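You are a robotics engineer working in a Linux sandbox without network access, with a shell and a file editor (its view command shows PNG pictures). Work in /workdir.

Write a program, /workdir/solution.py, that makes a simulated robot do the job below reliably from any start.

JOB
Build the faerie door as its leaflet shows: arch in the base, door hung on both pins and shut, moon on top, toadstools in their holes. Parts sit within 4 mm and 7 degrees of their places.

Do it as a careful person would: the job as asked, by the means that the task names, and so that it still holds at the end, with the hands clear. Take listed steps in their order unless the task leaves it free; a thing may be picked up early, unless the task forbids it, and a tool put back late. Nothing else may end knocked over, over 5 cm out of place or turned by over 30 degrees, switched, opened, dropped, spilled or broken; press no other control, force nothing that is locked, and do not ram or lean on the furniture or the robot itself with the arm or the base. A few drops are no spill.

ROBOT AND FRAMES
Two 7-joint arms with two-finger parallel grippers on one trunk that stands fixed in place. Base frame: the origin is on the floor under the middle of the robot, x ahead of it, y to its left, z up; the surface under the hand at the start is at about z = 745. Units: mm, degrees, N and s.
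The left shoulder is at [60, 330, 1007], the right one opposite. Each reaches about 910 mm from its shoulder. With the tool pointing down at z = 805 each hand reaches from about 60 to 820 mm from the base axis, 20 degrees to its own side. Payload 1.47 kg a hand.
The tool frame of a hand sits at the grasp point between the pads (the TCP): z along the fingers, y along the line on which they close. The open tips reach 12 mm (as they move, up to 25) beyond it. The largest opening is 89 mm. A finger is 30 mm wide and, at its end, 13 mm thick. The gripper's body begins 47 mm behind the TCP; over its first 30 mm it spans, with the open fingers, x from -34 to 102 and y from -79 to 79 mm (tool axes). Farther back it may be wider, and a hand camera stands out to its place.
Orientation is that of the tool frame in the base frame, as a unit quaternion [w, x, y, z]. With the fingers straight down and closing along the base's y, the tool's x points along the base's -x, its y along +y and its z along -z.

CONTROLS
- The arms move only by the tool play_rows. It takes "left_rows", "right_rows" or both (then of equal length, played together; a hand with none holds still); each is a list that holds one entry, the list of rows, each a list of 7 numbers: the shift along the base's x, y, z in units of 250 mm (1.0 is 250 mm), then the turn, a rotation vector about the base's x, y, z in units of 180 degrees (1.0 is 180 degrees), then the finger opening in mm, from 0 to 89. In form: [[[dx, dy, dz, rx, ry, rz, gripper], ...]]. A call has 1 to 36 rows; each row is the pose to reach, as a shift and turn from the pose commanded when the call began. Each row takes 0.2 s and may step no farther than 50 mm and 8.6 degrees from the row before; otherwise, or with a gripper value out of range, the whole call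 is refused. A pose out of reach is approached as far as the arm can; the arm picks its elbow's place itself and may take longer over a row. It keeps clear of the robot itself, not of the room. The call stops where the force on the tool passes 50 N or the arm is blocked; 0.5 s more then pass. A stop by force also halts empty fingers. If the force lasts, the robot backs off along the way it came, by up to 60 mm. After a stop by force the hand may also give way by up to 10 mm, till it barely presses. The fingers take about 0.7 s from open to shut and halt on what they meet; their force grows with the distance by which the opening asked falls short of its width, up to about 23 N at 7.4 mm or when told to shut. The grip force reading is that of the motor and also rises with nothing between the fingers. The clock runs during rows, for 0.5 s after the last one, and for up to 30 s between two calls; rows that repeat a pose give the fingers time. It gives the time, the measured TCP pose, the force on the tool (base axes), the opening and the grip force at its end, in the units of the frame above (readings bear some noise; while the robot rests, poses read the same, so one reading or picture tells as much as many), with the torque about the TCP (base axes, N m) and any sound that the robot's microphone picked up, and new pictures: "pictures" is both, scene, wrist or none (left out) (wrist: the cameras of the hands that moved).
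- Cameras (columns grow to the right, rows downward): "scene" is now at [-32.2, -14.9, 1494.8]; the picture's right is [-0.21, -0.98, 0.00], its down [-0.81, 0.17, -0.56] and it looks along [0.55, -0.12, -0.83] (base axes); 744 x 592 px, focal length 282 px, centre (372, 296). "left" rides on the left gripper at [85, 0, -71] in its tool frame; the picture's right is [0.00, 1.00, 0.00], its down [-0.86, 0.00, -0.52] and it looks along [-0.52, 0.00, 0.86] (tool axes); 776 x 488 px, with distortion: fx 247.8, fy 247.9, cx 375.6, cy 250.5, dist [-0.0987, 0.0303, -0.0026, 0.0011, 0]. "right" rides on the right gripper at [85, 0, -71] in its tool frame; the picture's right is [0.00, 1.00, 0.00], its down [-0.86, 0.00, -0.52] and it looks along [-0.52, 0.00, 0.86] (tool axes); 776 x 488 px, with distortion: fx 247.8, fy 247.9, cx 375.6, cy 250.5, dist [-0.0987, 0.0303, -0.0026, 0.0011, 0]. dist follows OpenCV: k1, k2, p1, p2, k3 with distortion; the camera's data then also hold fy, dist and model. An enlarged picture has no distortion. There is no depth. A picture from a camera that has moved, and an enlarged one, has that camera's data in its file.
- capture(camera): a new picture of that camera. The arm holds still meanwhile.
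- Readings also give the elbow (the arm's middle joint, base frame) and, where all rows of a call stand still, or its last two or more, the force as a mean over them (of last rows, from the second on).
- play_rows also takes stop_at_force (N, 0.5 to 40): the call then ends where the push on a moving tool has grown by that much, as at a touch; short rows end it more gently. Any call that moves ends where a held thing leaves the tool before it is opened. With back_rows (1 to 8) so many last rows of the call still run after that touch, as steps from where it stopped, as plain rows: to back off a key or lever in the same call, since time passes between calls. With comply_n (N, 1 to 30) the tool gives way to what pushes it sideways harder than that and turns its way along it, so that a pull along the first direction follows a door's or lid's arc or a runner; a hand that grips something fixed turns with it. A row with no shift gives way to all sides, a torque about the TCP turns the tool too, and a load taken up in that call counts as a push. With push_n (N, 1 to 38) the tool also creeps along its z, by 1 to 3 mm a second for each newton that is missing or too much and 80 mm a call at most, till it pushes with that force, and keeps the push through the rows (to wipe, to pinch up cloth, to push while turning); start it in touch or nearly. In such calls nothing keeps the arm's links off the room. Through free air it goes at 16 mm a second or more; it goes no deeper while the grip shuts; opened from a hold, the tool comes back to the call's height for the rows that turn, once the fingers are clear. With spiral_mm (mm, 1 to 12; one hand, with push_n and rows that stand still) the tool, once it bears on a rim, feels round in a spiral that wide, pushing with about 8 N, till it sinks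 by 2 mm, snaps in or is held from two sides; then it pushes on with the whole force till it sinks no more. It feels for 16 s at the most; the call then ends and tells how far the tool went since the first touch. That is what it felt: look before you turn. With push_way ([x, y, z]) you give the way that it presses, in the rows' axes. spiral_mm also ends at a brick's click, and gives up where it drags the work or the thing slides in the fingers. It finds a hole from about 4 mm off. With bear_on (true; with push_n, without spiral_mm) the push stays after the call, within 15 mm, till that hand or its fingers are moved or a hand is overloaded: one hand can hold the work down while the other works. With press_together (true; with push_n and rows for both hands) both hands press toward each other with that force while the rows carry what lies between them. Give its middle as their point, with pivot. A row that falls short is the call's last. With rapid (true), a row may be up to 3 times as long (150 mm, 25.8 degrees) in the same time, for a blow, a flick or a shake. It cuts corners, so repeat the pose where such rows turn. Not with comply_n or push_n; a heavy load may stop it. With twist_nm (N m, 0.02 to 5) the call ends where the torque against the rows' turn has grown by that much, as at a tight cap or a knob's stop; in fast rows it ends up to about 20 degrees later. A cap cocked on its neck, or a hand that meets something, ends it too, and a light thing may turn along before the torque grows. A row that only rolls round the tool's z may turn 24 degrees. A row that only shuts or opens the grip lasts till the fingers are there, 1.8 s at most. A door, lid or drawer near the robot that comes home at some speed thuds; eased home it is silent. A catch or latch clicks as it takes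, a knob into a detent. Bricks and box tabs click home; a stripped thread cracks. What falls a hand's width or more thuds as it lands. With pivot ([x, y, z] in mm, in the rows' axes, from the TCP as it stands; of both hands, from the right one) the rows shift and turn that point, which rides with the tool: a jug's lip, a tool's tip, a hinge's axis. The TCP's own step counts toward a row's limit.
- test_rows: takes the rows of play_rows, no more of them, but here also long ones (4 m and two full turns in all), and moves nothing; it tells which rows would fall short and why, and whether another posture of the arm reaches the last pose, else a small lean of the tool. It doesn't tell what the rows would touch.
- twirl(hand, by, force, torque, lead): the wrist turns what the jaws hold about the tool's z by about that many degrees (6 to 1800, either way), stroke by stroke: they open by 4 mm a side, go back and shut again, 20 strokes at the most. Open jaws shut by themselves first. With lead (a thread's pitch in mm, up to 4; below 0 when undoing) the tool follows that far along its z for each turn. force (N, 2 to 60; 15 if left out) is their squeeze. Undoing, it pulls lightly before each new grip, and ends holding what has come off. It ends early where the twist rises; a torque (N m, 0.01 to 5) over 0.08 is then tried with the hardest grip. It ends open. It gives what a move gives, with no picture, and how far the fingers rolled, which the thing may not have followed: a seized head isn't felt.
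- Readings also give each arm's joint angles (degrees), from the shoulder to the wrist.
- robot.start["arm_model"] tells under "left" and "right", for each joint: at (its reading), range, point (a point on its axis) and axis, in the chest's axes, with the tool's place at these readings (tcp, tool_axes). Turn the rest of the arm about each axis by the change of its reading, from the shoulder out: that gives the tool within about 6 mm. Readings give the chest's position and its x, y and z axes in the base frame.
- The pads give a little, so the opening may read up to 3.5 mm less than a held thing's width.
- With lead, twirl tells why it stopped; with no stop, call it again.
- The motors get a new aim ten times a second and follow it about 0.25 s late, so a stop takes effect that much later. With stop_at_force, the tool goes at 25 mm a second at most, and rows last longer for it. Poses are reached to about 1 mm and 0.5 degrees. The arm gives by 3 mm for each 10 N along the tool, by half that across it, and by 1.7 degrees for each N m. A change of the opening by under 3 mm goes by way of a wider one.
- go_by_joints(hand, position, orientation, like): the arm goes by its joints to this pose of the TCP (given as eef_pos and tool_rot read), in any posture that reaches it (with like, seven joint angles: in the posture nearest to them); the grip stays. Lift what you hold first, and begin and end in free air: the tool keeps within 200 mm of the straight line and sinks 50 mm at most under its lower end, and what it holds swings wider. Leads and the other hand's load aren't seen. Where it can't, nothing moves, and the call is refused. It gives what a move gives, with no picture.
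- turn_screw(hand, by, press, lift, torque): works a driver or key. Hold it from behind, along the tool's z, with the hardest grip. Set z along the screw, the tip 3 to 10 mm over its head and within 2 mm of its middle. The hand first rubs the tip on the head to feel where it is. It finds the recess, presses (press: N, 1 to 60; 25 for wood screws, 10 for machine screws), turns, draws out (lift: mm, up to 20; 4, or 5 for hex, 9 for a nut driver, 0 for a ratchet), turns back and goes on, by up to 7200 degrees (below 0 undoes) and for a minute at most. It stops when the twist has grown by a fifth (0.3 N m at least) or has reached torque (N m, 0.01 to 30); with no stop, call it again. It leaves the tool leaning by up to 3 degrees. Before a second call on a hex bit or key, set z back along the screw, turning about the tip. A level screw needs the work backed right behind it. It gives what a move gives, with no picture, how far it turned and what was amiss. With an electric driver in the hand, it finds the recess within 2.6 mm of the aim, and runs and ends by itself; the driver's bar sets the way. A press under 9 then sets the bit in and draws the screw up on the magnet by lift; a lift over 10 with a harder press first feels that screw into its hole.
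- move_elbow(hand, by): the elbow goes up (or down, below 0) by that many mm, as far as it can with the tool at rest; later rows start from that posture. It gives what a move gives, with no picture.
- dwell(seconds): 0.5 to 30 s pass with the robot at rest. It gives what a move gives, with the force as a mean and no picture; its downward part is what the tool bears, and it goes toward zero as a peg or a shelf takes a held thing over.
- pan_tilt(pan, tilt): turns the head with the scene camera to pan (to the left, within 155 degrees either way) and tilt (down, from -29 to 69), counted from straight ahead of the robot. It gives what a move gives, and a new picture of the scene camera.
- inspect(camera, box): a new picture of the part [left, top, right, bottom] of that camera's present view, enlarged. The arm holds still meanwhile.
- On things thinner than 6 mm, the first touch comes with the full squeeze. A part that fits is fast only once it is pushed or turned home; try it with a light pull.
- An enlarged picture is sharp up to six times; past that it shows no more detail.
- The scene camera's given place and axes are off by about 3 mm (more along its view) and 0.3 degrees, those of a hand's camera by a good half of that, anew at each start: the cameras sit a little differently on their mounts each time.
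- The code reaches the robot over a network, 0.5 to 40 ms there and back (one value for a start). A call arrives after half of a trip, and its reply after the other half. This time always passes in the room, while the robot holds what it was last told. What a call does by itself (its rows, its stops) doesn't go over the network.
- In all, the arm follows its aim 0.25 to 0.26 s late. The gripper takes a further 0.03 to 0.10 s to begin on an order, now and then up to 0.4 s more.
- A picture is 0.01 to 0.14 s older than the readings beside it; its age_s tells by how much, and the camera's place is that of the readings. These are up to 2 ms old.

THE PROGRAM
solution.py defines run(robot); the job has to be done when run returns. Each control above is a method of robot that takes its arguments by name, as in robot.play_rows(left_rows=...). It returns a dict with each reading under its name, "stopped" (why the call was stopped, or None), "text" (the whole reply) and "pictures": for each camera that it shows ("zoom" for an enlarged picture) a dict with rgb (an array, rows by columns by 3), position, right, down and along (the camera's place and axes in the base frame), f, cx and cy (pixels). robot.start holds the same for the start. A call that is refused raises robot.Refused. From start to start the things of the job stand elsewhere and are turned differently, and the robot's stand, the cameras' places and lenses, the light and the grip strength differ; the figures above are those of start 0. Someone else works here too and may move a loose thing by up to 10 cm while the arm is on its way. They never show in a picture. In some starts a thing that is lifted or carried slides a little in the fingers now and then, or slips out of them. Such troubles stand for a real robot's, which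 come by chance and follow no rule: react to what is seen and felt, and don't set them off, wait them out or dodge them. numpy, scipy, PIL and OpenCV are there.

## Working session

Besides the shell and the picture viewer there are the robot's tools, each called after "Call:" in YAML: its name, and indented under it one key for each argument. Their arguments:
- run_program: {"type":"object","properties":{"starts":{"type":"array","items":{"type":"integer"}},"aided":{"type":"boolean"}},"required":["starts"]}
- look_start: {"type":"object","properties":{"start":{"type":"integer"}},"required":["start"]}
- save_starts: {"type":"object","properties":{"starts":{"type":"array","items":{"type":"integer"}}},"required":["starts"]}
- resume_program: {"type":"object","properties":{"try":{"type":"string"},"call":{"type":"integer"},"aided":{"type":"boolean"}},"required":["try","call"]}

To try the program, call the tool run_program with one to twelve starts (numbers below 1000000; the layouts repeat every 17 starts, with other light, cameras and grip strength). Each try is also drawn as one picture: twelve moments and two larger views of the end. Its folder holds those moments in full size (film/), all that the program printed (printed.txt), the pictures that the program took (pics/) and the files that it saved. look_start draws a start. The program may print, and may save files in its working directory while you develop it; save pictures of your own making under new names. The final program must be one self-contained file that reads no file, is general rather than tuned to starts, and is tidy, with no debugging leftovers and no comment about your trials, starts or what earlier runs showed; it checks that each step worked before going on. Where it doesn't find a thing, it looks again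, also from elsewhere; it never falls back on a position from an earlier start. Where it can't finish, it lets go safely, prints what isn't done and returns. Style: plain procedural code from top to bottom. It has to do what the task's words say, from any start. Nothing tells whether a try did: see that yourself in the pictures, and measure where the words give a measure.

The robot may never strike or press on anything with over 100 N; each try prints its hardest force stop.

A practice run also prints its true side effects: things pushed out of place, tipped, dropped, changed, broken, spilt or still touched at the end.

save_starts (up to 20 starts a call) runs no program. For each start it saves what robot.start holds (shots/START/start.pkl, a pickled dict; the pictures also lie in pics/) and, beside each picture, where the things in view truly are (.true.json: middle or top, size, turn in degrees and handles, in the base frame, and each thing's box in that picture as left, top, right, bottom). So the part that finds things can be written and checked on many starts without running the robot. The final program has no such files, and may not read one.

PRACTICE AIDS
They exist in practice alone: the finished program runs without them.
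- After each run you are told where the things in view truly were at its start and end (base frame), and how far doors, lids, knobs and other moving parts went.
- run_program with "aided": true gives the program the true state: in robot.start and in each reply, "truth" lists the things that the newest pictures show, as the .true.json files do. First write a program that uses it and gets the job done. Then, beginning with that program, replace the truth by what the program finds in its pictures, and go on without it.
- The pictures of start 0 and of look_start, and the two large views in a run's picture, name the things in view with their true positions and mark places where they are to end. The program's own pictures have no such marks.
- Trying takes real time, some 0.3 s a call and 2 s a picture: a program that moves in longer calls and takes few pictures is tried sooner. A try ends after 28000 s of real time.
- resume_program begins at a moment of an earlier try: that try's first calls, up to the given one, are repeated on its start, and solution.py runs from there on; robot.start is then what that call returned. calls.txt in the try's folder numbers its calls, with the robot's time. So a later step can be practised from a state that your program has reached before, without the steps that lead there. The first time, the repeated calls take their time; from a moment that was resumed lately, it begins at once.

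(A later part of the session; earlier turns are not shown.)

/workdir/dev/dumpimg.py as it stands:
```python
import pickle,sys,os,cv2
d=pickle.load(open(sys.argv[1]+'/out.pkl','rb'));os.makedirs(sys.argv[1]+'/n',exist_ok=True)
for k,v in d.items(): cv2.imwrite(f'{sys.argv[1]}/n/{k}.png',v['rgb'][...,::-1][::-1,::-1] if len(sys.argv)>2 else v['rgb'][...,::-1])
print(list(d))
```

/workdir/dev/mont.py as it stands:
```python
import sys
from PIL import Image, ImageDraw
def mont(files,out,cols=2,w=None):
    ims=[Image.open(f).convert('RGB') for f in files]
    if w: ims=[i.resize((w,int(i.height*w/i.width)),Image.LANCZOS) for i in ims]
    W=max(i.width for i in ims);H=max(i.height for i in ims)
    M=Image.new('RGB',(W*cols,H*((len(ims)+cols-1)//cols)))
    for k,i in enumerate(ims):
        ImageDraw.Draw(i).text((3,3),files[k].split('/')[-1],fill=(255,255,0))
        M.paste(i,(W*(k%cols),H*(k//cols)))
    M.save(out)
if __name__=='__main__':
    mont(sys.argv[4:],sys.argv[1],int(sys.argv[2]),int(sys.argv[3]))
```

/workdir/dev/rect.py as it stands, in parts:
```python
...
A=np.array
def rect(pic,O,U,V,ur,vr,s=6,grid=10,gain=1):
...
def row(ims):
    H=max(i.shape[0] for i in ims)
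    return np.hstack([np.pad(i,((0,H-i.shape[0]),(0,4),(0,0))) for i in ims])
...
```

Call:
run_program:
  starts: [5,6,15]
  aided: true

```text
start 5: the program ran to its end; ended at 72 s after 53 calls; force stops 0; side effects: none; picture: runs/007_start5/film.png
truly, at the start (base frame, mm): mossy base middle [509.0, -199.0, 768.0], turned -44.0 degrees; stone arch middle [489.0, 83.0, 835.0], turned -90.0 degrees; teal faerie door middle [380.0, 91.0, 810.0], turned -90.0 degrees; gold moon topper middle [338.0, -303.0, 752.0], turned -138.0 degrees; red toadstool middle [261.0, 58.0, 783.0], turned -77.0 degrees; purple toadstool middle [442.0, -33.0, 783.0], turned -170.0 degrees; purple t-shirt middle [431.0, -538.0, 783.0]; laundry tray middle [427.0, -530.0, 772.0], turned -90.0 degrees; faerie door project board middle [424.0, -47.0, 755.0], turned -90.0 degrees; door leaflet middle [693.0, 227.0, 878.0], turned -88.0 degrees; folded green t-shirt middle [407.0, 405.0, 776.0], turned -89.0 degrees
truly, at the end (base frame, mm): mossy base middle [509.0, -199.0, 768.0], turned -44.0 degrees; stone arch middle [489.0, 83.0, 835.0], turned -90.0 degrees; teal faerie door middle [380.0, 91.0, 810.0], turned -90.0 degrees; gold moon topper middle [338.0, -303.0, 752.0], turned -138.0 degrees; red toadstool middle [261.0, 58.0, 783.0], turned -77.0 degrees; purple toadstool middle [442.0, -33.0, 783.0], turned -170.0 degrees; faerie door project board middle [424.0, -47.0, 755.0], turned -90.0 degrees; door leaflet middle [693.0, 227.0, 878.0], turned -88.0 degrees; folded green t-shirt middle [407.0, 405.0, 776.0], turned -89.0 degrees; folded green t-shirt middle [417.0, 410.0, 755.0], turned -91.0 degrees; sign letter a middle [287.0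, 597.0, 751.0], turned -70.0 degrees; half moon middle [372.0, 603.0, 751.0], turned -65.0 degrees
.8, 0.2, 100.6, 0.0, 67.5, -27.7] [ 0.1 -0.6 -0.2] None 19.6
goj left [  41.2  -24.3   -0.   138.6   -0.    65.7 -148.8] 0.0 -> [42.9, -24.3, -1.4, 138.6, -0.5, 65.8, -148.4] [-0.6 -0.4  0.1] None 22.9
goj left [ 42.   -5.   -0.  120.6   0.   64.4 -38. ] 0.0 -> [36.2, -5.1, 5.8, 120.8, 0.3, 64.2, -38.0] [-0.1 -0.1 -0.4] None 25.8
goj left [ -16.3  -46.2   -0.7  129.1   -0.5   97.1 -106.9] 0.0 -> [-14.1, -46.7, -2.1, 129.4, -1.2, 97.0, -105.6] [-0.8 -0.1 -0.4] None 28.1
goj right [ 4.270e+01 -2.880e+01 -1.000e-01  1.342e+02 -0.000e+00  7.470e+01
 -1.274e+02] 0.0 -> [42.9, -29.0, -0.2, 134.3, -0.2, 74.5, -127.2] [-0.3  0.  -0.3] None 30.0
goj right [ 41.7   1.8   0.  105.    0.   73.2 -48.3] 0.0 -> [36.1, 1.9, 5.8, 105.0, -0.2, 73.2, -48.0] [ 0.3 -0.1 -0.3] None 32.4
goj right [22.7  9.4  0.  95.7  0.  74.9 22.7] 0.0 -> [27.3, 9.5, -5.3, 95.6, 1.0, 75.0, 22.1] [ 0.3 -1.  -0.1] None 34.6
goj right [  19.9   -8.3   -0.   131.2    0.    57.1 -150.1] 0.0 -> [24.2, -8.4, -4.1, 131.4, -0.7, 56.9, -149.4] [ 0.2  0.  -0.3] None 38.8
goj right [ 20.9   9.7   0.  110.2   0.   60.1 -39.1] 0.0 -> [23.7, 9.6, -2.9, 110.4, 0.2, 60.0, -39.2] [-0.2 -0.1 -0.5] None 41.9
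goj right [  9.4   4.7  -0.  116.5   0.   58.8  69.4] 0.0 -> [16.4, 4.5, -7.2, 116.8, 0.7, 58.6, 68.9] [-0.4 -0.1  0.3] None 44.8
goj right [  10.6  -54.1   -0.4  164.3   -0.3   69.9 -159.6] 0.0 -> [12.2, -54.3, -1.8, 164.3, -1.4, 69.9, -158.2] [-0.2  0.5 -0. ] None 50.0
goj right [ 17.5 -31.1  -0.  151.9  -0.   59.2 -62.5] 0.0 -> [17.2, -31.1, 0.2, 151.9, 0.1, 59.3, -62.4] [-0.1 -0.2 -0.1] None 52.7
goj right [  2.6 -22.4   0.  145.4   0.   57.   12.6] 0.0 -> [0.9, -22.2, 1.4, 145.3, 0.9, 57.1, 11.7] [ 0.2 -0.3 -0.1] None 54.9
goj right [ 71.   -8.5  -0.  127.3   0.   61.1 -99. ] 0.0 -> [64.4, -8.4, 6.4, 127.3, 1.2, 61.2, -99.9] [-0.4  0.1 -0.1] None 57.9
goj right [ 64.8   6.   -0.  110.9   0.   63.1 -15.2] 0.0 -> [58.5, 5.9, 6.5, 111.0, -0.6, 63.2, -14.8] [ 0.  -0.5  0.4] None 60.3
goj right [ 54.9  -1.2   0.  119.5   0.   61.7  64.9] 0.0 -> [53.0, -1.4, 1.8, 119.8, 0.1, 61.4, 64.7] [-0.  -0.1 -0.2] None 62.7
goj right [  44.1   -4.5   -0.   123.2    0.    61.4 -125.9] 0.0 -> [48.5, -4.7, -4.3, 123.3, -0.5, 61.3, -125.6] [-0.2 -0.3 -0. ] None 67.2
goj right [ 42.5  12.5   0.  102.5   0.   65.  -37.5] 0.0 -> [41.6, 12.6, 1.0, 102.4, -0.3, 65.0, -37.3] [ 0.3 -0.  -0.1] None 69.9
goj right [ 32.7  11.7  -0.  103.6   0.   64.7  42.6] 0.0 -> [32.7, 11.6, -0.1, 103.7, 0.1, 64.6, 42.6] [-0.1 -0.2 -0.1] None 72.3

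start 6: the program ran to its end; ended at 69 s after 52 calls; force stops 0; side effects: none; picture: runs/007_start6/film.png
truly, at the start (base frame, mm): mossy base middle [626.0, -206.0, 768.0], turned -68.0 degrees; stone arch middle [580.0, 40.0, 835.0], turned -90.0 degrees; teal faerie door middle [472.0, 48.0, 810.0], turned -90.0 degrees; gold moon topper middle [341.0, -272.0, 760.0], turned -156.0 degrees; red toadstool middle [379.0, -313.0, 766.0], turned -175.0 degrees; purple toadstool middle [338.0, -204.0, 774.0], turned 13.0 degrees; faerie door project board middle [517.0, -90.0, 755.0], turned -90.0 degrees; folded green t-shirt middle [507.0, 356.0, 776.0], turned -89.0 degrees
truly, at the end (base frame, mm): mossy base middle [626.0, -206.0, 768.0], turned -68.0 degrees; stone arch middle [580.0, 40.0, 835.0], turned -90.0 degrees; teal faerie door middle [472.0, 48.0, 810.0], turned -90.0 degrees; gold moon topper middle [341.0, -272.0, 760.0], turned -156.0 degrees; red toadstool middle [379.0, -313.0, 766.0], turned -175.0 degrees; purple toadstool middle [338.0, -204.0, 774.0], turned 13.0 degrees; faerie door project board middle [517.0, -90.0, 755.0], turned -90.0 degrees; sign letter a middle [387.0, 547.0, 751.0], turned -70.0 degrees; folded green t-shirt middle [507.0, 356.0, 776.0], turned -89.0 degrees; purple t-shirt middle [531.0, -588.0, 783.0]; laundry tray middle [527.0, -580.0, 772.0], turned -90.0 degrees; folded green t-shirt middle [517.0, 360.0, 755.0], turned -91.0 degrees; half moon middle [472.0, 553.0, 751.0], turned -65.0 degrees; gibbous moon middle [392.0, 620.0, 751.0], turned -50.0 degrees
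  0.   77.8 -28.8] 0.0 -> [31.5, 34.2, -0.4, 67.7, 0.2, 78.3, -28.8] [ 0.5 -0.4 -0.2] None 16.0
goj left [  37.6   -4.9   -0.   120.5    0.    64.4 -152.4] 0.0 -> [29.5, -5.0, 7.8, 120.7, 0.9, 64.2, -153.2] [-0.  -0.3 -0.3] None 19.2
goj left [ 38.9  13.6   0.   98.    0.   68.4 -41.1] 0.0 -> [38.2, 13.8, 0.7, 97.8, -0.1, 68.6, -40.9] [ 0.5 -0.  -0.3] None 22.3
goj left [ -16.3  -46.3   -0.7  129.1   -0.5   97.1 -106.9] 0.0 -> [-14.3, -46.4, -1.8, 129.1, -1.2, 97.2, -105.6] [-0.7 -0.4  0.2] None 24.4
goj right [  28.3  -18.5   -0.   125.9   -0.    72.6 -141.7] 0.0 -> [27.4, -18.5, 0.8, 125.9, 0.2, 72.8, -141.9] [-0.4  0.2 -0.3] None 26.0
goj right [ 31.7  11.5   0.   92.9   0.   75.6 -58.3] 0.0 -> [26.3, 11.5, 6.0, 93.2, -1.2, 75.2, -57.5] [ 0.  -0.1 -0.6] None 28.5
goj right [15.5 25.7 -0.  73.   0.  81.3 15.5] 0.0 -> [15.5, 25.9, -0.2, 72.6, 0.2, 81.7, 15.5] [ 0.5 -1.  -0.2] None 30.8
goj right [  14.8   11.9    0.   107.3    0.    60.8 -155.2] 0.0 -> [12.7, 12.0, 2.3, 107.2, -0.6, 60.9, -154.9] [0.2 0.1 0.1] None 35.0
goj right [ 16.4  31.3   0.   79.    0.   69.6 -43.6] 0.0 -> [17.8, 31.4, -1.8, 78.9, 0.8, 69.8, -44.0] [ 0.  -0.1 -0.2] None 38.1
goj right [ 6.9 26.7 -0.  86.2  0.  67.1 66.9] 0.0 -> [7.7, 26.7, -1.1, 86.1, 0.4, 67.2, 66.6] [ 0.  -0.4  0.7] None 41.0
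goj right [  18.1  -51.4   -0.3  161.8   -0.3   69.6 -152. ] 0.0 -> [19.0, -51.6, -1.0, 162.0, -0.9, 69.5, -151.5] [-0.3  0.3 -0.2] None 46.1
goj right [ 22.7 -28.6  -0.  148.8  -0.   59.8 -57.3] 0.0 -> [22.6, -28.5, 0.1, 148.7, 0.0, 60.0, -57.4] [-0.1 -0.1  0.2] None 48.7
goj right [  7.7 -21.8   0.  143.6   0.   58.2  17.7] 0.0 -> [6.9, -21.8, 0.6, 143.6, 0.4, 58.2, 17.2] [-0.1 -0.4  0.1] None 51.0
goj right [   6.6  -43.7   -0.2  157.1   -0.2   66.6 -163.5] 0.0 -> [9.6, -43.8, -2.9, 157.2, -2.1, 66.6, -161.5] [-0.2 -0.2  0.3] None 55.3
goj right [ 13.8 -23.9  -0.  144.2  -0.   59.7 -66.2] 0.0 -> [12.3, -23.9, 1.4, 144.2, 0.6, 59.7, -66.7] [ 0.  -0.2 -0.2] None 58.0
goj right [  0.9 -15.    0.  136.7   0.   58.4  10.9] 0.0 -> [-1.3, -14.9, 2.0, 136.5, 0.8, 58.5, 10.2] [ 0.5 -0.1 -0.3] None 60.3
goj right [  32.9  -44.7   -0.2  156.3   -0.2   68.4 -137.2] 0.0 -> [34.5, -44.8, -1.5, 156.3, -1.2, 68.4, -136.3] [-0.2  0.4  0.2] None 64.0
goj right [ 33.3 -23.1  -0.  142.3   0.   60.9 -46.7] 0.0 -> [32.2, -22.9, 0.9, 141.9, 0.5, 61.1, -47.1] [0.6 0.3 0.4] None 66.6
goj right [ 18.6 -20.1   0.  139.7   0.   60.3  28.6] 0.0 -> [16.2, -19.9, 2.1, 139.5, 0.8, 60.7, 28.0] [ 0.3 -0.   0.2] None 68.9

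start 15: the program ran to its end; ended at 65 s after 51 calls; force stops 0; side effects: none; picture: runs/007_start15/film.png
truly, at the start (base frame, mm): mossy base middle [489.0, -66.0, 768.0], turned -154.0 degrees; stone arch middle [488.0, 109.0, 835.0], turned -91.0 degrees; teal faerie door middle [380.0, 118.0, 810.0], turned -91.0 degrees; gold moon topper middle [262.0, 51.0, 763.0], turned 141.0 degrees; red toadstool middle [604.0, 148.0, 762.0], turned 98.0 degrees; purple toadstool middle [234.0, -173.0, 774.0], turned -16.0 degrees; faerie door project board middle [422.0, -20.0, 755.0], turned -91.0 degrees; folded green t-shirt middle [407.0, 455.0, 776.0], turned -89.0 degrees; folded green t-shirt middle [417.0, 460.0, 755.0], turned -91.0 degrees; door leaflet middle [738.0, 209.0, 878.0], turned -89.0 degrees; purple t-shirt middle [431.0, -488.0, 783.0]; laundry tray middle [427.0, -480.0, 772.0], turned -90.0 degrees
truly, at the end (base frame, mm): mossy base middle [489.0, -66.0, 768.0], turned -154.0 degrees; stone arch middle [488.0, 109.0, 835.0], turned -91.0 degrees; teal faerie door middle [380.0, 118.0, 810.0], turned -91.0 degrees; gold moon topper middle [262.0, 51.0, 763.0], turned 141.0 degrees; red toadstool middle [604.0, 148.0, 762.0], turned 98.0 degrees; purple toadstool middle [234.0, -173.0, 774.0], turned -16.0 degrees; faerie door project board middle [422.0, -20.0, 755.0], turned -91.0 degrees; purple t-shirt middle [431.0, -488.0, 783.0]; folded green t-shirt middle [407.0, 455.0, 776.0], turned -89.0 degrees; laundry tray middle [427.0, -480.0, 772.0], turned -90.0 degrees; folded green t-shirt middle [417.0, 460.0, 755.0], turned -91.0 degrees; sign letter a middle [287.0, 647.0, 751.0], turned -70.0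 degrees
   0.    64.4 -128.6] 0.0 -> [22.4, -3.6, 8.7, 119.1, 0.8, 64.4, -129.0] [-0.2  0.   0.1] None 14.9
goj left [ 29.9   9.1   0.  104.1   0.   66.9 -30. ] 0.0 -> [29.3, 9.2, 0.7, 103.9, -0.2, 66.9, -30.1] [ 0.5 -0.2 -0.6] None 17.7
goj left [ 3.780e+01 -2.800e+01 -1.000e-01  1.414e+02 -0.000e+00  6.660e+01
 -1.523e+02] 0.0 -> [38.6, -28.0, -1.0, 141.4, -0.2, 66.6, -152.6] [ 0.3  0.2 -0.2] None 21.0
goj left [ 39.3  -8.4  -0.  124.2   0.   64.2 -40.6] 0.0 -> [33.7, -8.5, 5.4, 124.3, 0.8, 64.0, -40.9] [-0.3 -0.5 -0.2] None 24.0
goj left [ -16.3  -46.3   -0.7  129.2   -0.5   97.1 -106.9] 0.0 -> [-13.5, -46.6, -2.3, 129.4, -1.6, 97.0, -105.4] [-0.9 -0.1 -0.1] None 26.3
goj right [  46.1  -25.3   -0.   131.5   -0.    73.8 -123.9] 0.0 -> [45.7, -25.1, 0.4, 131.3, 0.1, 74.0, -124.2] [-0.5  0.6  0.1] None 28.3
goj right [ 44.2   5.1   0.  101.1   0.   73.8 -45.8] 0.0 -> [39.9, 5.4, 4.4, 100.7, -0.3, 74.2, -45.6] [0.5 0.3 0.1] None 30.7
goj right [25.4 11.3 -0.  93.3  0.  75.5 25.4] 0.0 -> [26.7, 11.4, -1.6, 93.0, 0.5, 75.7, 24.9] [ 0.4 -0.1  0.5] None 33.0
goj right [  36.5    0.2   -0.   121.9    0.    57.9 -133.5] 0.0 -> [24.8, 0.2, 11.9, 122.0, -0.4, 57.8, -133.1] [-0.3  0.5 -0.3] None 37.0
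goj right [ 34.5  18.    0.   98.9   0.   63.1 -25.5] 0.0 -> [34.5, 18.0, -0.1, 98.9, 0.3, 63.0, -25.7] [-0.1  0.3 -0.3] None 40.0
goj right [ 24.8   8.4  -0.  111.9   0.   59.7  84.8] 0.0 -> [29.8, 8.3, -5.2, 112.0, 0.6, 59.7, 84.5] [-0.4 -0.3  0.1] None 42.9
goj right [ 70.6  -8.4  -0.  130.7   0.   57.7 -99.4] 0.0 -> [69.1, -8.6, 1.5, 130.9, 0.3, 57.6, -99.7] [-0.4 -0.4 -0. ] None 47.3
goj right [ 64.4   6.   -0.  114.4   0.   59.7 -15.6] 0.0 -> [62.6, 5.9, 1.7, 114.5, -0.1, 59.5, -15.5] [ 0.4 -0.4 -0.1] None 49.8
goj right [ 54.3  -1.    0.  122.7   0.   58.3  64.3] 0.0 -> [57.0, -1.1, -2.7, 122.7, -0.1, 58.3, 64.4] [ 0.1 -0.1 -0.1] None 52.3
goj right [  45.5   50.7    0.    46.5   -0.    82.8 -124.5] 0.0 -> [44.7, 50.7, 1.9, 46.5, -1.5, 82.8, -124.0] [ 0.2  0.2 -0.2] None 56.8
REF Rred-100 it found no way there; nothing moved
REF Rred-190 it found no way there; nothing moved
goj right [  57.2  -59.6   -0.4  162.8   -0.3   76.8 -112.9] 0.0 -> [56.5, -59.4, 0.1, 162.7, 0.2, 76.8, -113.6] [ 0.1 -0.2 -0.3] None 60.0
goj right [ 50.  -36.1  -0.  151.5  -0.   64.7 -30. ] 0.0 -> [49.3, -36.2, 0.7, 151.5, 0.4, 64.6, -30.3] [ 0.  -0.   0.3] None 62.4
goj right [ 31.5 -38.4   0.  152.9   0.   65.5  41.5] 0.0 -> [31.2, -38.2, 0.2, 152.7, 0.3, 65.6, 41.2] [ 0.3 -0.1 -0.2] None 64.6
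```

```bash
cd /workdir; for s in 5 6 15; do python3 dev/dumpimg.py runs/007_start$s >/dev/null; done; R=runs/007_start; python3 dev/mont.py /tmp/a.png 3 620 ${R}5/n/scenez.png ${R}15/n/scenez2.png ${R}5/n/L90.png ${R}5/n/Rtopper-10.png ${R}5/n/Rtopper-190.png ${R}6/n/Rtopper-100.png ${R}6/n/Rred-190.png ${R}15/n/Rred-10.png ${R}6/n/Larch1.png
```

```text
(no output)
```

View /tmp/a.png

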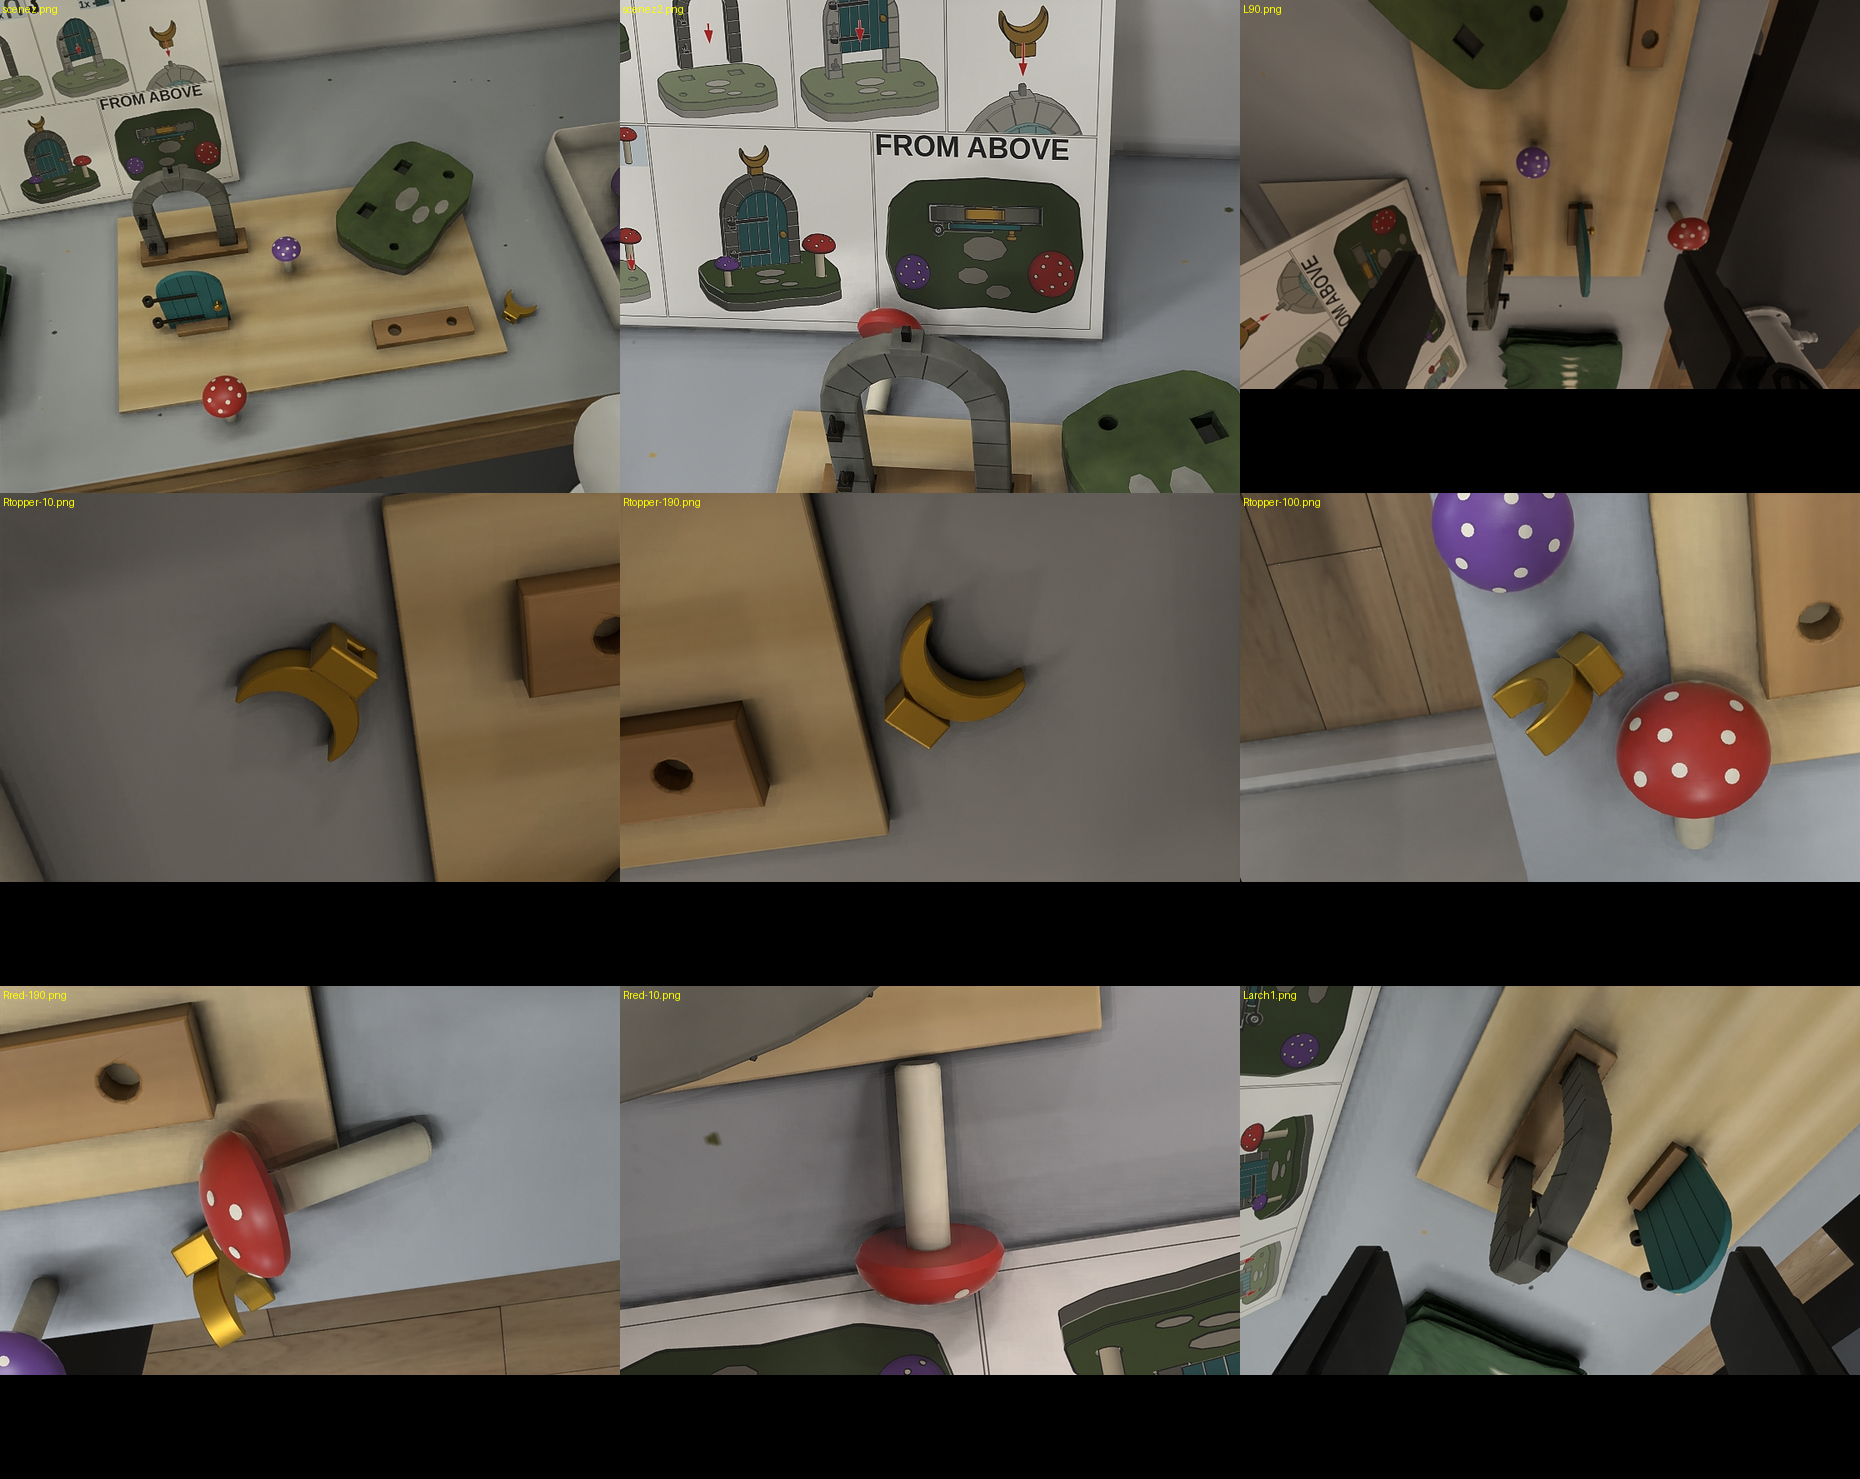

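```bash
cd /workdir; cat > /tmp/r2.py <<'E'
import sys;sys.path.insert(0,'dev')
from rect import *
from scipy.spatial.transform import Rotation as Rot
def Rz(d): return Rot.from_euler('z',d,degrees=True).as_matrix()
d=pickle.load(open('runs/007_start5/out.pkl','rb'))
R=Rz(-44)
a=rect(d['Rbase-120'],A([509,-199,782.]),R[:,0],R[:,1],(-106,106),(-72,72),5,gain=1.6)
R=Rz(-90)
p=d['scenez']
b=rect(p,A([424,-47,766.]),R[:,0],R[:,1],(-250,250),(-160,160),2.2,grid=20,gain=1.3)
cv2.imwrite('/tmp/a.png',row([a,b]))
E
python3 /tmp/r2.py
```

```text
(no output)
```

View /tmp/a.png

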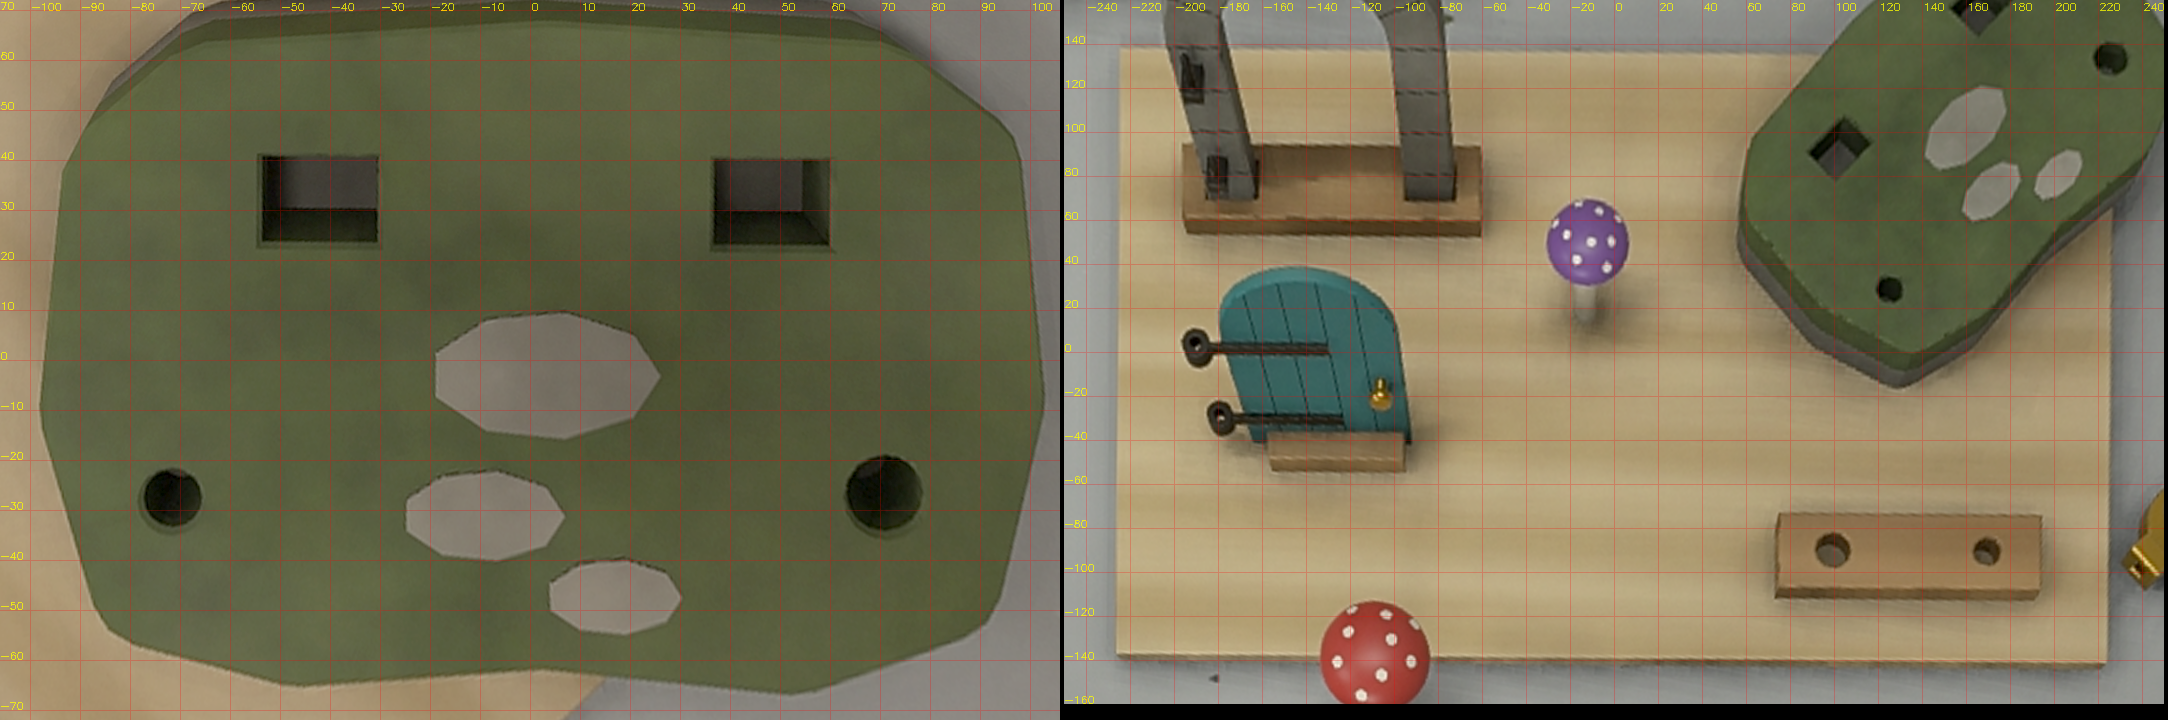

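```bash
mkdir -p /workdir/dev/src; cd /workdir; cat > dev/src/10_geometry.py <<'E'
"""Builds the faerie door: arch, door, moon, toadstools, in the leaflet's order.

Every part has a shape model. Parts are found by colour, measured by fitting the model's
edges to pictures, and measured again in the hand just before they are lowered into place.
Poses are 4 x 4 matrices in the base frame; lengths are in mm and angles in degrees.
"""
from functools import lru_cache
from itertools import product

import cv2
import numpy as np
from scipy.spatial import ConvexHull
from scipy.spatial.transform import Rotation

X, Y, Z = np.eye(3)
RANDOM = np.random.default_rng(0)


# ---------------------------------------------------------------- poses

def turn(axis, degrees=1.0):
    return cv2.Rodrigues(np.asarray(axis, float) * np.radians(degrees))[0]


def turn_vector(R):
    return Rotation.from_matrix(R).as_rotvec(degrees=True)


def pose(p=(0, 0, 0), R=np.eye(3)):
    T = np.eye(4)
    T[:3, :3], T[:3, 3] = R, p
    return T


def inverse(T):
    return pose(-T[:3, :3].T @ T[:3, 3], T[:3, :3].T)


def apply(T, points):
    return np.asarray(points, float) @ T[:3, :3].T + T[:3, 3]


def shifted(T, by):
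    return pose(T[:3, 3] + by, T[:3, :3])


def unit(v):
    return v / (np.linalg.norm(v, axis=-1, keepdims=True) + 1e-12)


def angle(a, b):
    return np.degrees(np.arccos(np.clip(unit(a) @ unit(b), -1, 1)))


def apart(A, B):
    """Distance and angle between two poses."""
    return np.linalg.norm(A[:3, 3] - B[:3, 3]), np.linalg.norm(turn_vector(A[:3, :3] @ B[:3, :3].T))


# ---------------------------------------------------------------- shape models

PAINTS = ['plain', 'stone', 'teal', 'gold', 'red', 'purple', 'moss', 'wood', 'iron', 'cream', 'paper']


def solid(corners, paint='plain'):
    """A convex piece."""
    hull = ConvexHull(np.array(corners, float))
    planes = hull.equations[np.unique(hull.equations.round(5) + 0.0, axis=0, return_index=True)[1]]
    return dict(hull=hull, planes=planes, paint=PAINTS.index(paint))


def block(xs, ys, zs, paint='plain'):
    return solid(list(product(xs, ys, zs)), paint)


def slab(outline, ys, paint):
    """An outline in x and z, drawn out along y."""
    return solid([(x, y, z) for x, z in outline for y in ys], paint)


def arc(x, y, radius, first=0, last=360, sides=16):
    a = np.radians(np.linspace(first, last, sides + 1))
    return np.c_[np.cos(a), np.sin(a)] * radius + (x, y)


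def lathe(x, y, profile, paint, sides=16):
    """A profile of (radius, z), turned about an upright axis."""
    return solid([(u, v, z) for r, z in profile for u, v in arc(x, y, r, sides=sides)[:-1]], paint)


def band(outer, inner, ys, paint):
    return [slab([*outer[i:i + 2], *inner[i:i + 2]], ys, paint) for i in range(len(outer) - 1)]


def oblong(x, y, width, depth):
    return np.array([(-1, -1), (1, -1), (1, 1), (-1, 1), (-1, -1)]) * (width / 2, depth / 2) + (x, y)


def patch(outline, z, paint, frame=np.eye(4)):
    """Edges round a hole or spot (outline anticlockwise) in a face of the given paint."""
    corners, up = apply(frame, [(u, v, z) for u, v in outline]), frame[:3, 2]
    return [(a, b, up, up, np.cross(up, unit(b - a)), PAINTS.index(paint)) for a, b in zip(corners, corners[1:])]


def gaps(shape, points):
    """About how far each point lies outside a shape; below 0 inside it."""
    beyond = points @ shape['planes'][:, :3].T + shape['planes'][:, 3]
    return np.maximum.reduceat(beyond, shape['starts'], axis=1).min(axis=1)


def make_shape(solids, patches=(), step=2.0, skin_step=4.0):
    """Joins convex pieces, and spreads sample points over their skin and along their edges."""
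    shape = dict(planes=np.vstack([s['planes'] for s in solids]), solids=solids,
                 starts=np.cumsum([0] + [len(s['planes']) for s in solids[:-1]]),
                 corners=np.vstack([s['hull'].points for s in solids]))
    edges, skin = [], []
    for piece in solids:
        hull = piece['hull']
        normals, facets = hull.equations[:, :3], hull.points[hull.simplices]
        for i, k in product(range(len(normals)), range(3)):
            j = hull.neighbors[i, k]
            if j > i and normals[i] @ normals[j] < 0.9999:
                a, b = np.delete(facets[i], k, axis=0)
                edges.append((a, b, normals[i], normals[j], unit(normals[i] + normals[j]), piece['paint']))
        areas = np.linalg.norm(np.cross(facets[:, 1] - facets[:, 0], facets[:, 2] - facets[:, 0]), axis=1)
        pick = RANDOM.choice(len(areas), int(hull.area / skin_step ** 2) + 1, p=areas / areas.sum())
        points = np.einsum('ni,nij->nj', RANDOM.dirichlet([1, 1, 1], len(pick)), facets[pick])
        skin.append(np.c_[points, normals[pick], np.full(len(pick), piece['paint'])])
    samples = []
    for a, b, n1, n2, out, paint in edges + list(patches):
        count = max(1, round(np.linalg.norm(b - a) / step))
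        samples += [[*(a + (b - a) * (i + 0.5) / count), *unit(b - a), *n1, *n2, *out, paint] for i in range(count)]
    samples, skin = np.array(samples), RANDOM.permutation(np.vstack(skin))
    at, n1, n2 = samples[:, :3], samples[:, 6:9], samples[:, 9:12]
    bare = (gaps(shape, at + 0.1 * n1 - 0.05 * n2) > 0) & (gaps(shape, at + 0.1 * n2 - 0.05 * n1) > 0)
    shape['edges'] = samples[bare | (n1 == n2).all(axis=1)]
    shape['skin'] = skin[gaps(shape, skin[:, :3] + 0.1 * skin[:, 3:6]) > 0]
    shape['area'] = len(shape['skin']) * skin_step ** 2
    shape['paint'] = solids[0]['paint']
    shape['middle'] = shape['skin'][shape['skin'][:, 6] == shape['paint'], :3].mean(axis=0)
    shape['radius'] = np.linalg.norm(shape['corners'] - shape['middle'], axis=1).max()
    return shape


E
cat > dev/src/20_shapes.py <<'E'
# In a part's own frame x points to the right, y to the back and z up from its foot.
FACING_FRONT = pose(R=turn(X, 90))
HINGE_ON_ARCH = np.array([-48.0, -14.0, 0])
HINGE_ON_DOOR = np.array([-47.0, -2.5, 0])


def arch_shape():
    faces, (x, y, _) = (-8, 8), HINGE_ON_ARCH
    solids = [block((-56, -34), faces, (0, 94.5), 'stone'), block((34, 56), faces, (0, 94.5), 'stone')]
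    solids += band(arc(0, 94.5, 56, 0, 180, 14), arc(0, 94.5, 34, 0, 180, 14), faces, 'stone')
    solids += [block((-10, 10), faces, (148, 153), 'stone'), block((-2.5, 2.5), (-2.5, 2.5), (153, 162), 'iron')]
    for ledge, tip in ((33.5, 45), (84.5, 99)):
        solids += [block((x - 4.5, x + 4.5), (y - 4, -8), (ledge - 4.5, ledge), 'iron'),
                   lathe(x, y, [(1.8, ledge), (1.8, tip - 2), (0.6, tip)], 'iron', 8)]
    return make_shape(solids)


def door_shape():
    x, y, _ = HINGE_ON_DOOR
    solids = [slab([(-37, 0), (37, 0), *arc(0, 76, 37, 0, 180, 10)], (-3, 3), 'teal')]
    patches = []
    for z in (21.5, 72.5):
        solids += [block((x + 5, 8), (-4.6, -3), (z - 3, z + 3), 'iron'),
                   lathe(x, y, [(6, z - 4), (6, z + 4)], 'iron')]
        patches += patch(arc(x, y, 2.9), z + 4, 'iron')
    knob = lathe(28, 46.5, [(5.2, 9), (5.2, 12), (3, 13)], 'gold', 12)
    solids.append(solid(apply(FACING_FRONT, knob['hull'].points), 'gold'))
    return make_shape(solids, patches, step=1.5, skin_step=3)


def moon_shape():
    solids = band(arc(0, 30.5, 20, 164, 376, 14), arc(0, 39, 18.2, 189, 351, 14), (-5.5, 5.5), 'gold')
    return make_shape(solids + [block((-9, 9), (-7, 7), (0, 11), 'gold')], step=1, skin_step=2)


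def toadstool_shape(paint, radius, stem, neck, rim, top):
    cap = [(0.93 * radius, neck)] + [(r, z) for r, z in arc(0, rim, (radius, top - rim), 0, 78, 6)]
    return make_shape([lathe(0, 0, cap + [(0.1, top)], paint, 24),
                       lathe(0, 0, [(stem - 1, 0), (stem, 1.5), (stem, neck)], 'cream', 12)], skin_step=2.5)


def base_shape():
    left = [(0, -61.5), (-49, -65), (-81, -57), (-88, -50), (-100, -10), (-95.5, 38), (-90, 47), (-69, 63), (0, 67.5)]
    right = [(0, -61.5), (51, -67), (86, -54), (91, -48), (100.5, -8), (96, 40), (93, 47), (70, 62.5), (0, 67.5)]
    solids = [solid([(x, y, z) for x, y in half for z in (12, 28)], 'moss') for half in (left, right)]
    solids += [solid([(x, y, z) for x, y in half for z in (0, 12)]) for half in (left, right)]
    holes = [oblong(-45, 32, 23.2, 17.2), oblong(45, 32, 23.2, 17.2), arc(-73, -28, 5.8), arc(69, -27, 7.6)]
    stones = [arc(0, -3, (23, 13), sides=9), arc(-11.5, -31, (16.5, 9), sides=9), arc(14.5, -47, (13.5, 7.7), sides=9)]
    patches = [e for hole in holes for e in patch(hole, 27, 'moss')]
    patches += [e for stone in stones for e in patch(stone, 28.6, 'moss')]
    return make_shape(solids, patches, step=3, skin_step=8)


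def board_shape():
    solids = [block((-230, 230), (-140, 140), (0, 9), 'wood'), block((-198, -62), (61, 95), (9, 21), 'wood'),
              block((-160, -100), (-47, -31), (9, 21), 'wood'), block((-160, -100), (-23, -7), (9, 21), 'wood'),
              block((75, 195), (-106, -74), (9, 21), 'wood')]
    holes = [oblong(-175, 78, 24, 18), oblong(-85, 78, 24, 18), arc(100, -90, 8), arc(170, -90, 6.2)]
    return make_shape(solids, [e for hole in holes for e in patch(hole, 21, 'wood')], step=5, skin_step=16)


SHAPES = dict(arch=arch_shape(), door=door_shape(), moon=moon_shape(), base=base_shape(), board=board_shape(),
              red=toadstool_shape('red', 24, 7, 59, 63, 76), purple=toadstool_shape('purple', 18, 5.2, 45, 48.3, 58))


def fingertip(opening):
    """How far the fingertips reach beyond the TCP; they swing on links."""
    return np.sqrt(55 ** 2 - (opening / 2 - 9) ** 2) - 30.3


@lru_cache(maxsize=None)
def hand_shape(opening):
    tip, solids = fingertip(opening), []
    for side in (-1, 1):
        y = side * (opening / 2 + np.array([0, 6, 13, 16, 31]))
        solids += [block((-16, 16), y[[0, 1]], (tip - 40, tip)), block((-10, 10), y[[1, 2]], (tip - 40, tip - 7)),
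                   solid([(x, v, tip + z) for x in (-15, 15) for v, z in
                          ((y[0], -40), (y[3], -40), (y[4], -60), (y[4], -68), (y[0], -68))])]
    solids += [block((-32, 34), (-54, 54), (-150, -47)), block((-9, 9), (-86, 86), (-100, -43)),
               block((-60, -32), (-20, 20), (-150, -78)), lathe(0, 0, [(48, -250), (48, -150)], 'plain', 8),
               solid([(x, y, z) for y in (-15, 15) for x, z in ((70, -74), (98, -61), (108, -88), (34, -140), (34, -110))])]
    return make_shape(solids, step=6, skin_step=14)


E
cat > dev/truth.py <<'E'
import numpy as np
NAMES={'mossy base':'base','stone arch':'arch','teal faerie door':'door','gold moon topper':'moon','red toadstool':'red','purple toadstool':'purple','faerie door project board':'board','door leaflet':'leaflet'}
OFF=dict(base=(0,0,14),arch=(0,-5,81),door=(-8,-5,56.5),moon=(0,0,18),red=(0,0,38),purple=(0,0,29),board=(0,0,10.5),leaflet=(0,0,132.5))
def truth_poses(things,g):
    out={}
    for t in things:
        n=NAMES.get(t['name'])
        if n and t['tilt']<3:
            R=g['turn'](g['Z'],t['yaw']); out[n]=g['pose'](np.array(t['centre'])-R@OFF[n],R)
    return out
E
cat > /tmp/c.py <<'E'
import sys,pickle,json,time;sys.path.insert(0,'dev')
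t=time.time();exec(open('dev/src/10_geometry.py').read()+open('dev/src/20_shapes.py').read());print(time.time()-t,{k:(len(s['edges']),len(s['skin']),len(s['planes'])) for k,s in SHAPES.items()})
from truth import *
np.set_printoptions(suppress=True,precision=2,linewidth=160)
acc={}
for s in range(17):
    d=pickle.load(open(f'shots/{s}/start.pkl','rb'))
    th=sum([json.load(open(f'shots/{s}/pics/000_{c}.true.json'))['things'] for c in ('scene','left','right')],[])
    T=truth_poses(th,globals())
    for c in ('scene','left','right'):
        p=d['pictures'][c];im=p['rgb'].astype(float)
        K=np.array([[p['f'],0,p['cx']-.5],[0,p.get('fy',p['f']),p['cy']-.5],[0,0,1]]);C=np.array([p['right'],p['down'],p['along']])
        def samp(P):
            Q=(P-p['position'])@C.T
            ok=(Q[:,2]>0)&(abs(Q[:,0])<1.3*Q[:,2])&(abs(Q[:,1])<.9*Q[:,2])
            if ok.sum()<1: return np.zeros((0,3))
            uv=cv2.projectPoints(Q[ok],np.zeros(3),np.zeros(3),K,p.get('dist',np.zeros(5)))[0][:,0].round().astype(int)
            uv=uv[(uv[:,0]>=0)&(uv[:,1]>=0)&(uv[:,0]<im.shape[1])&(uv[:,1]<im.shape[0])]
            return im[uv[:,1],uv[:,0]]
        g=np.array([(x,y,745) for x in range(250,650,10) for y in range(-400,400,10)],float)
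        v=samp(g);sat=1-v.min(1)/(v.max(1)+1);v=v[sat<.25];v=v[v.sum(1)>np.percentile(v.sum(1),40)];w=np.median(v,0)
        acc.setdefault('white',[]).append(w)
        for n,Tn in T.items():
            if n not in SHAPES: continue
            sk=SHAPES[n]['skin'];P=apply(Tn,sk[:,:3]);N=sk[:,3:6]@Tn[:3,:3].T
            ok=((N*unit(p['position']-P)).sum(1)>.5)&(sk[:,6]==SHAPES[n]['paint'])
            v=samp(P[ok])
            if len(v)>20: acc.setdefault(n,[]).append(np.median(v/w,0))
for n,v in acc.items():
    v=np.array(v);print(n,len(v))
    if n=='white': print(np.percentile(v,[0,50,100],axis=0),np.percentile(v/v.mean(1,keepdims=True),[0,50,100],axis=0));continue
    hsv=cv2.cvtColor(v[None].astype('f4'),cv2.COLOR_RGB2HSV)[0]
    if n=='red': hsv[:,0]=(hsv[:,0]+180)%360-180
    print(np.percentile(hsv,[5,15,50,85,95],axis=0).T)
E
python3 /tmp/c.py
```

```text
1.1588776111602783 {'arch': (976, 1692, 156), 'door': (1086, 2144, 89), 'moon': (522, 836, 90), 'base': (685, 978, 44), 'board': (888, 1121, 30), 'red': (1248, 1153, 220), 'purple': (948, 666, 220)}
white 51
[[108. 110. 101.]
 [145. 145. 143.]
 [185. 191. 195.]] [[0.93 0.98 0.91]
 [1.   1.   0.99]
 [1.08 1.03 1.07]]
base 51
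[[78.01 78.33 79.48 81.   82.25]
 [ 0.36  0.37  0.39  0.4   0.41]
 [ 0.48  0.49  0.52  0.57  0.58]]
arch 51
[[37.91 39.57 43.2  47.82 50.44]
 [ 0.13  0.14  0.18  0.26  0.31]
 [ 0.39  0.4   0.48  0.55  0.58]]
door 47
[[ 93.95 151.07 173.79 180.38 181.13]
 [  0.25   0.31   0.43   0.48   0.49]
 [  0.35   0.41   0.54   0.65   0.73]]
moon 41
[[35.75 36.69 39.11 41.46 45.5 ]
 [ 0.13  0.56  0.66  0.79  0.83]
 [ 0.56  0.63  0.72  0.8   0.85]]
red 41
[[3.49 3.87 4.68 5.58 6.59]
 [0.63 0.65 0.67 0.71 0.72]
 [0.87 0.92 0.97 1.04 1.06]]
purple 44
[[270.41 272.54 276.49 281.58 284.35]
 [  0.34   0.36   0.41   0.45   0.46]
 [  0.55   0.65   0.76   0.81   0.82]]
board 51
[[34.94 35.6  37.38 38.44 39.08]
 [ 0.35  0.36  0.38  0.39  0.4 ]
 [ 0.93  0.96  1.02  1.11  1.16]]
```

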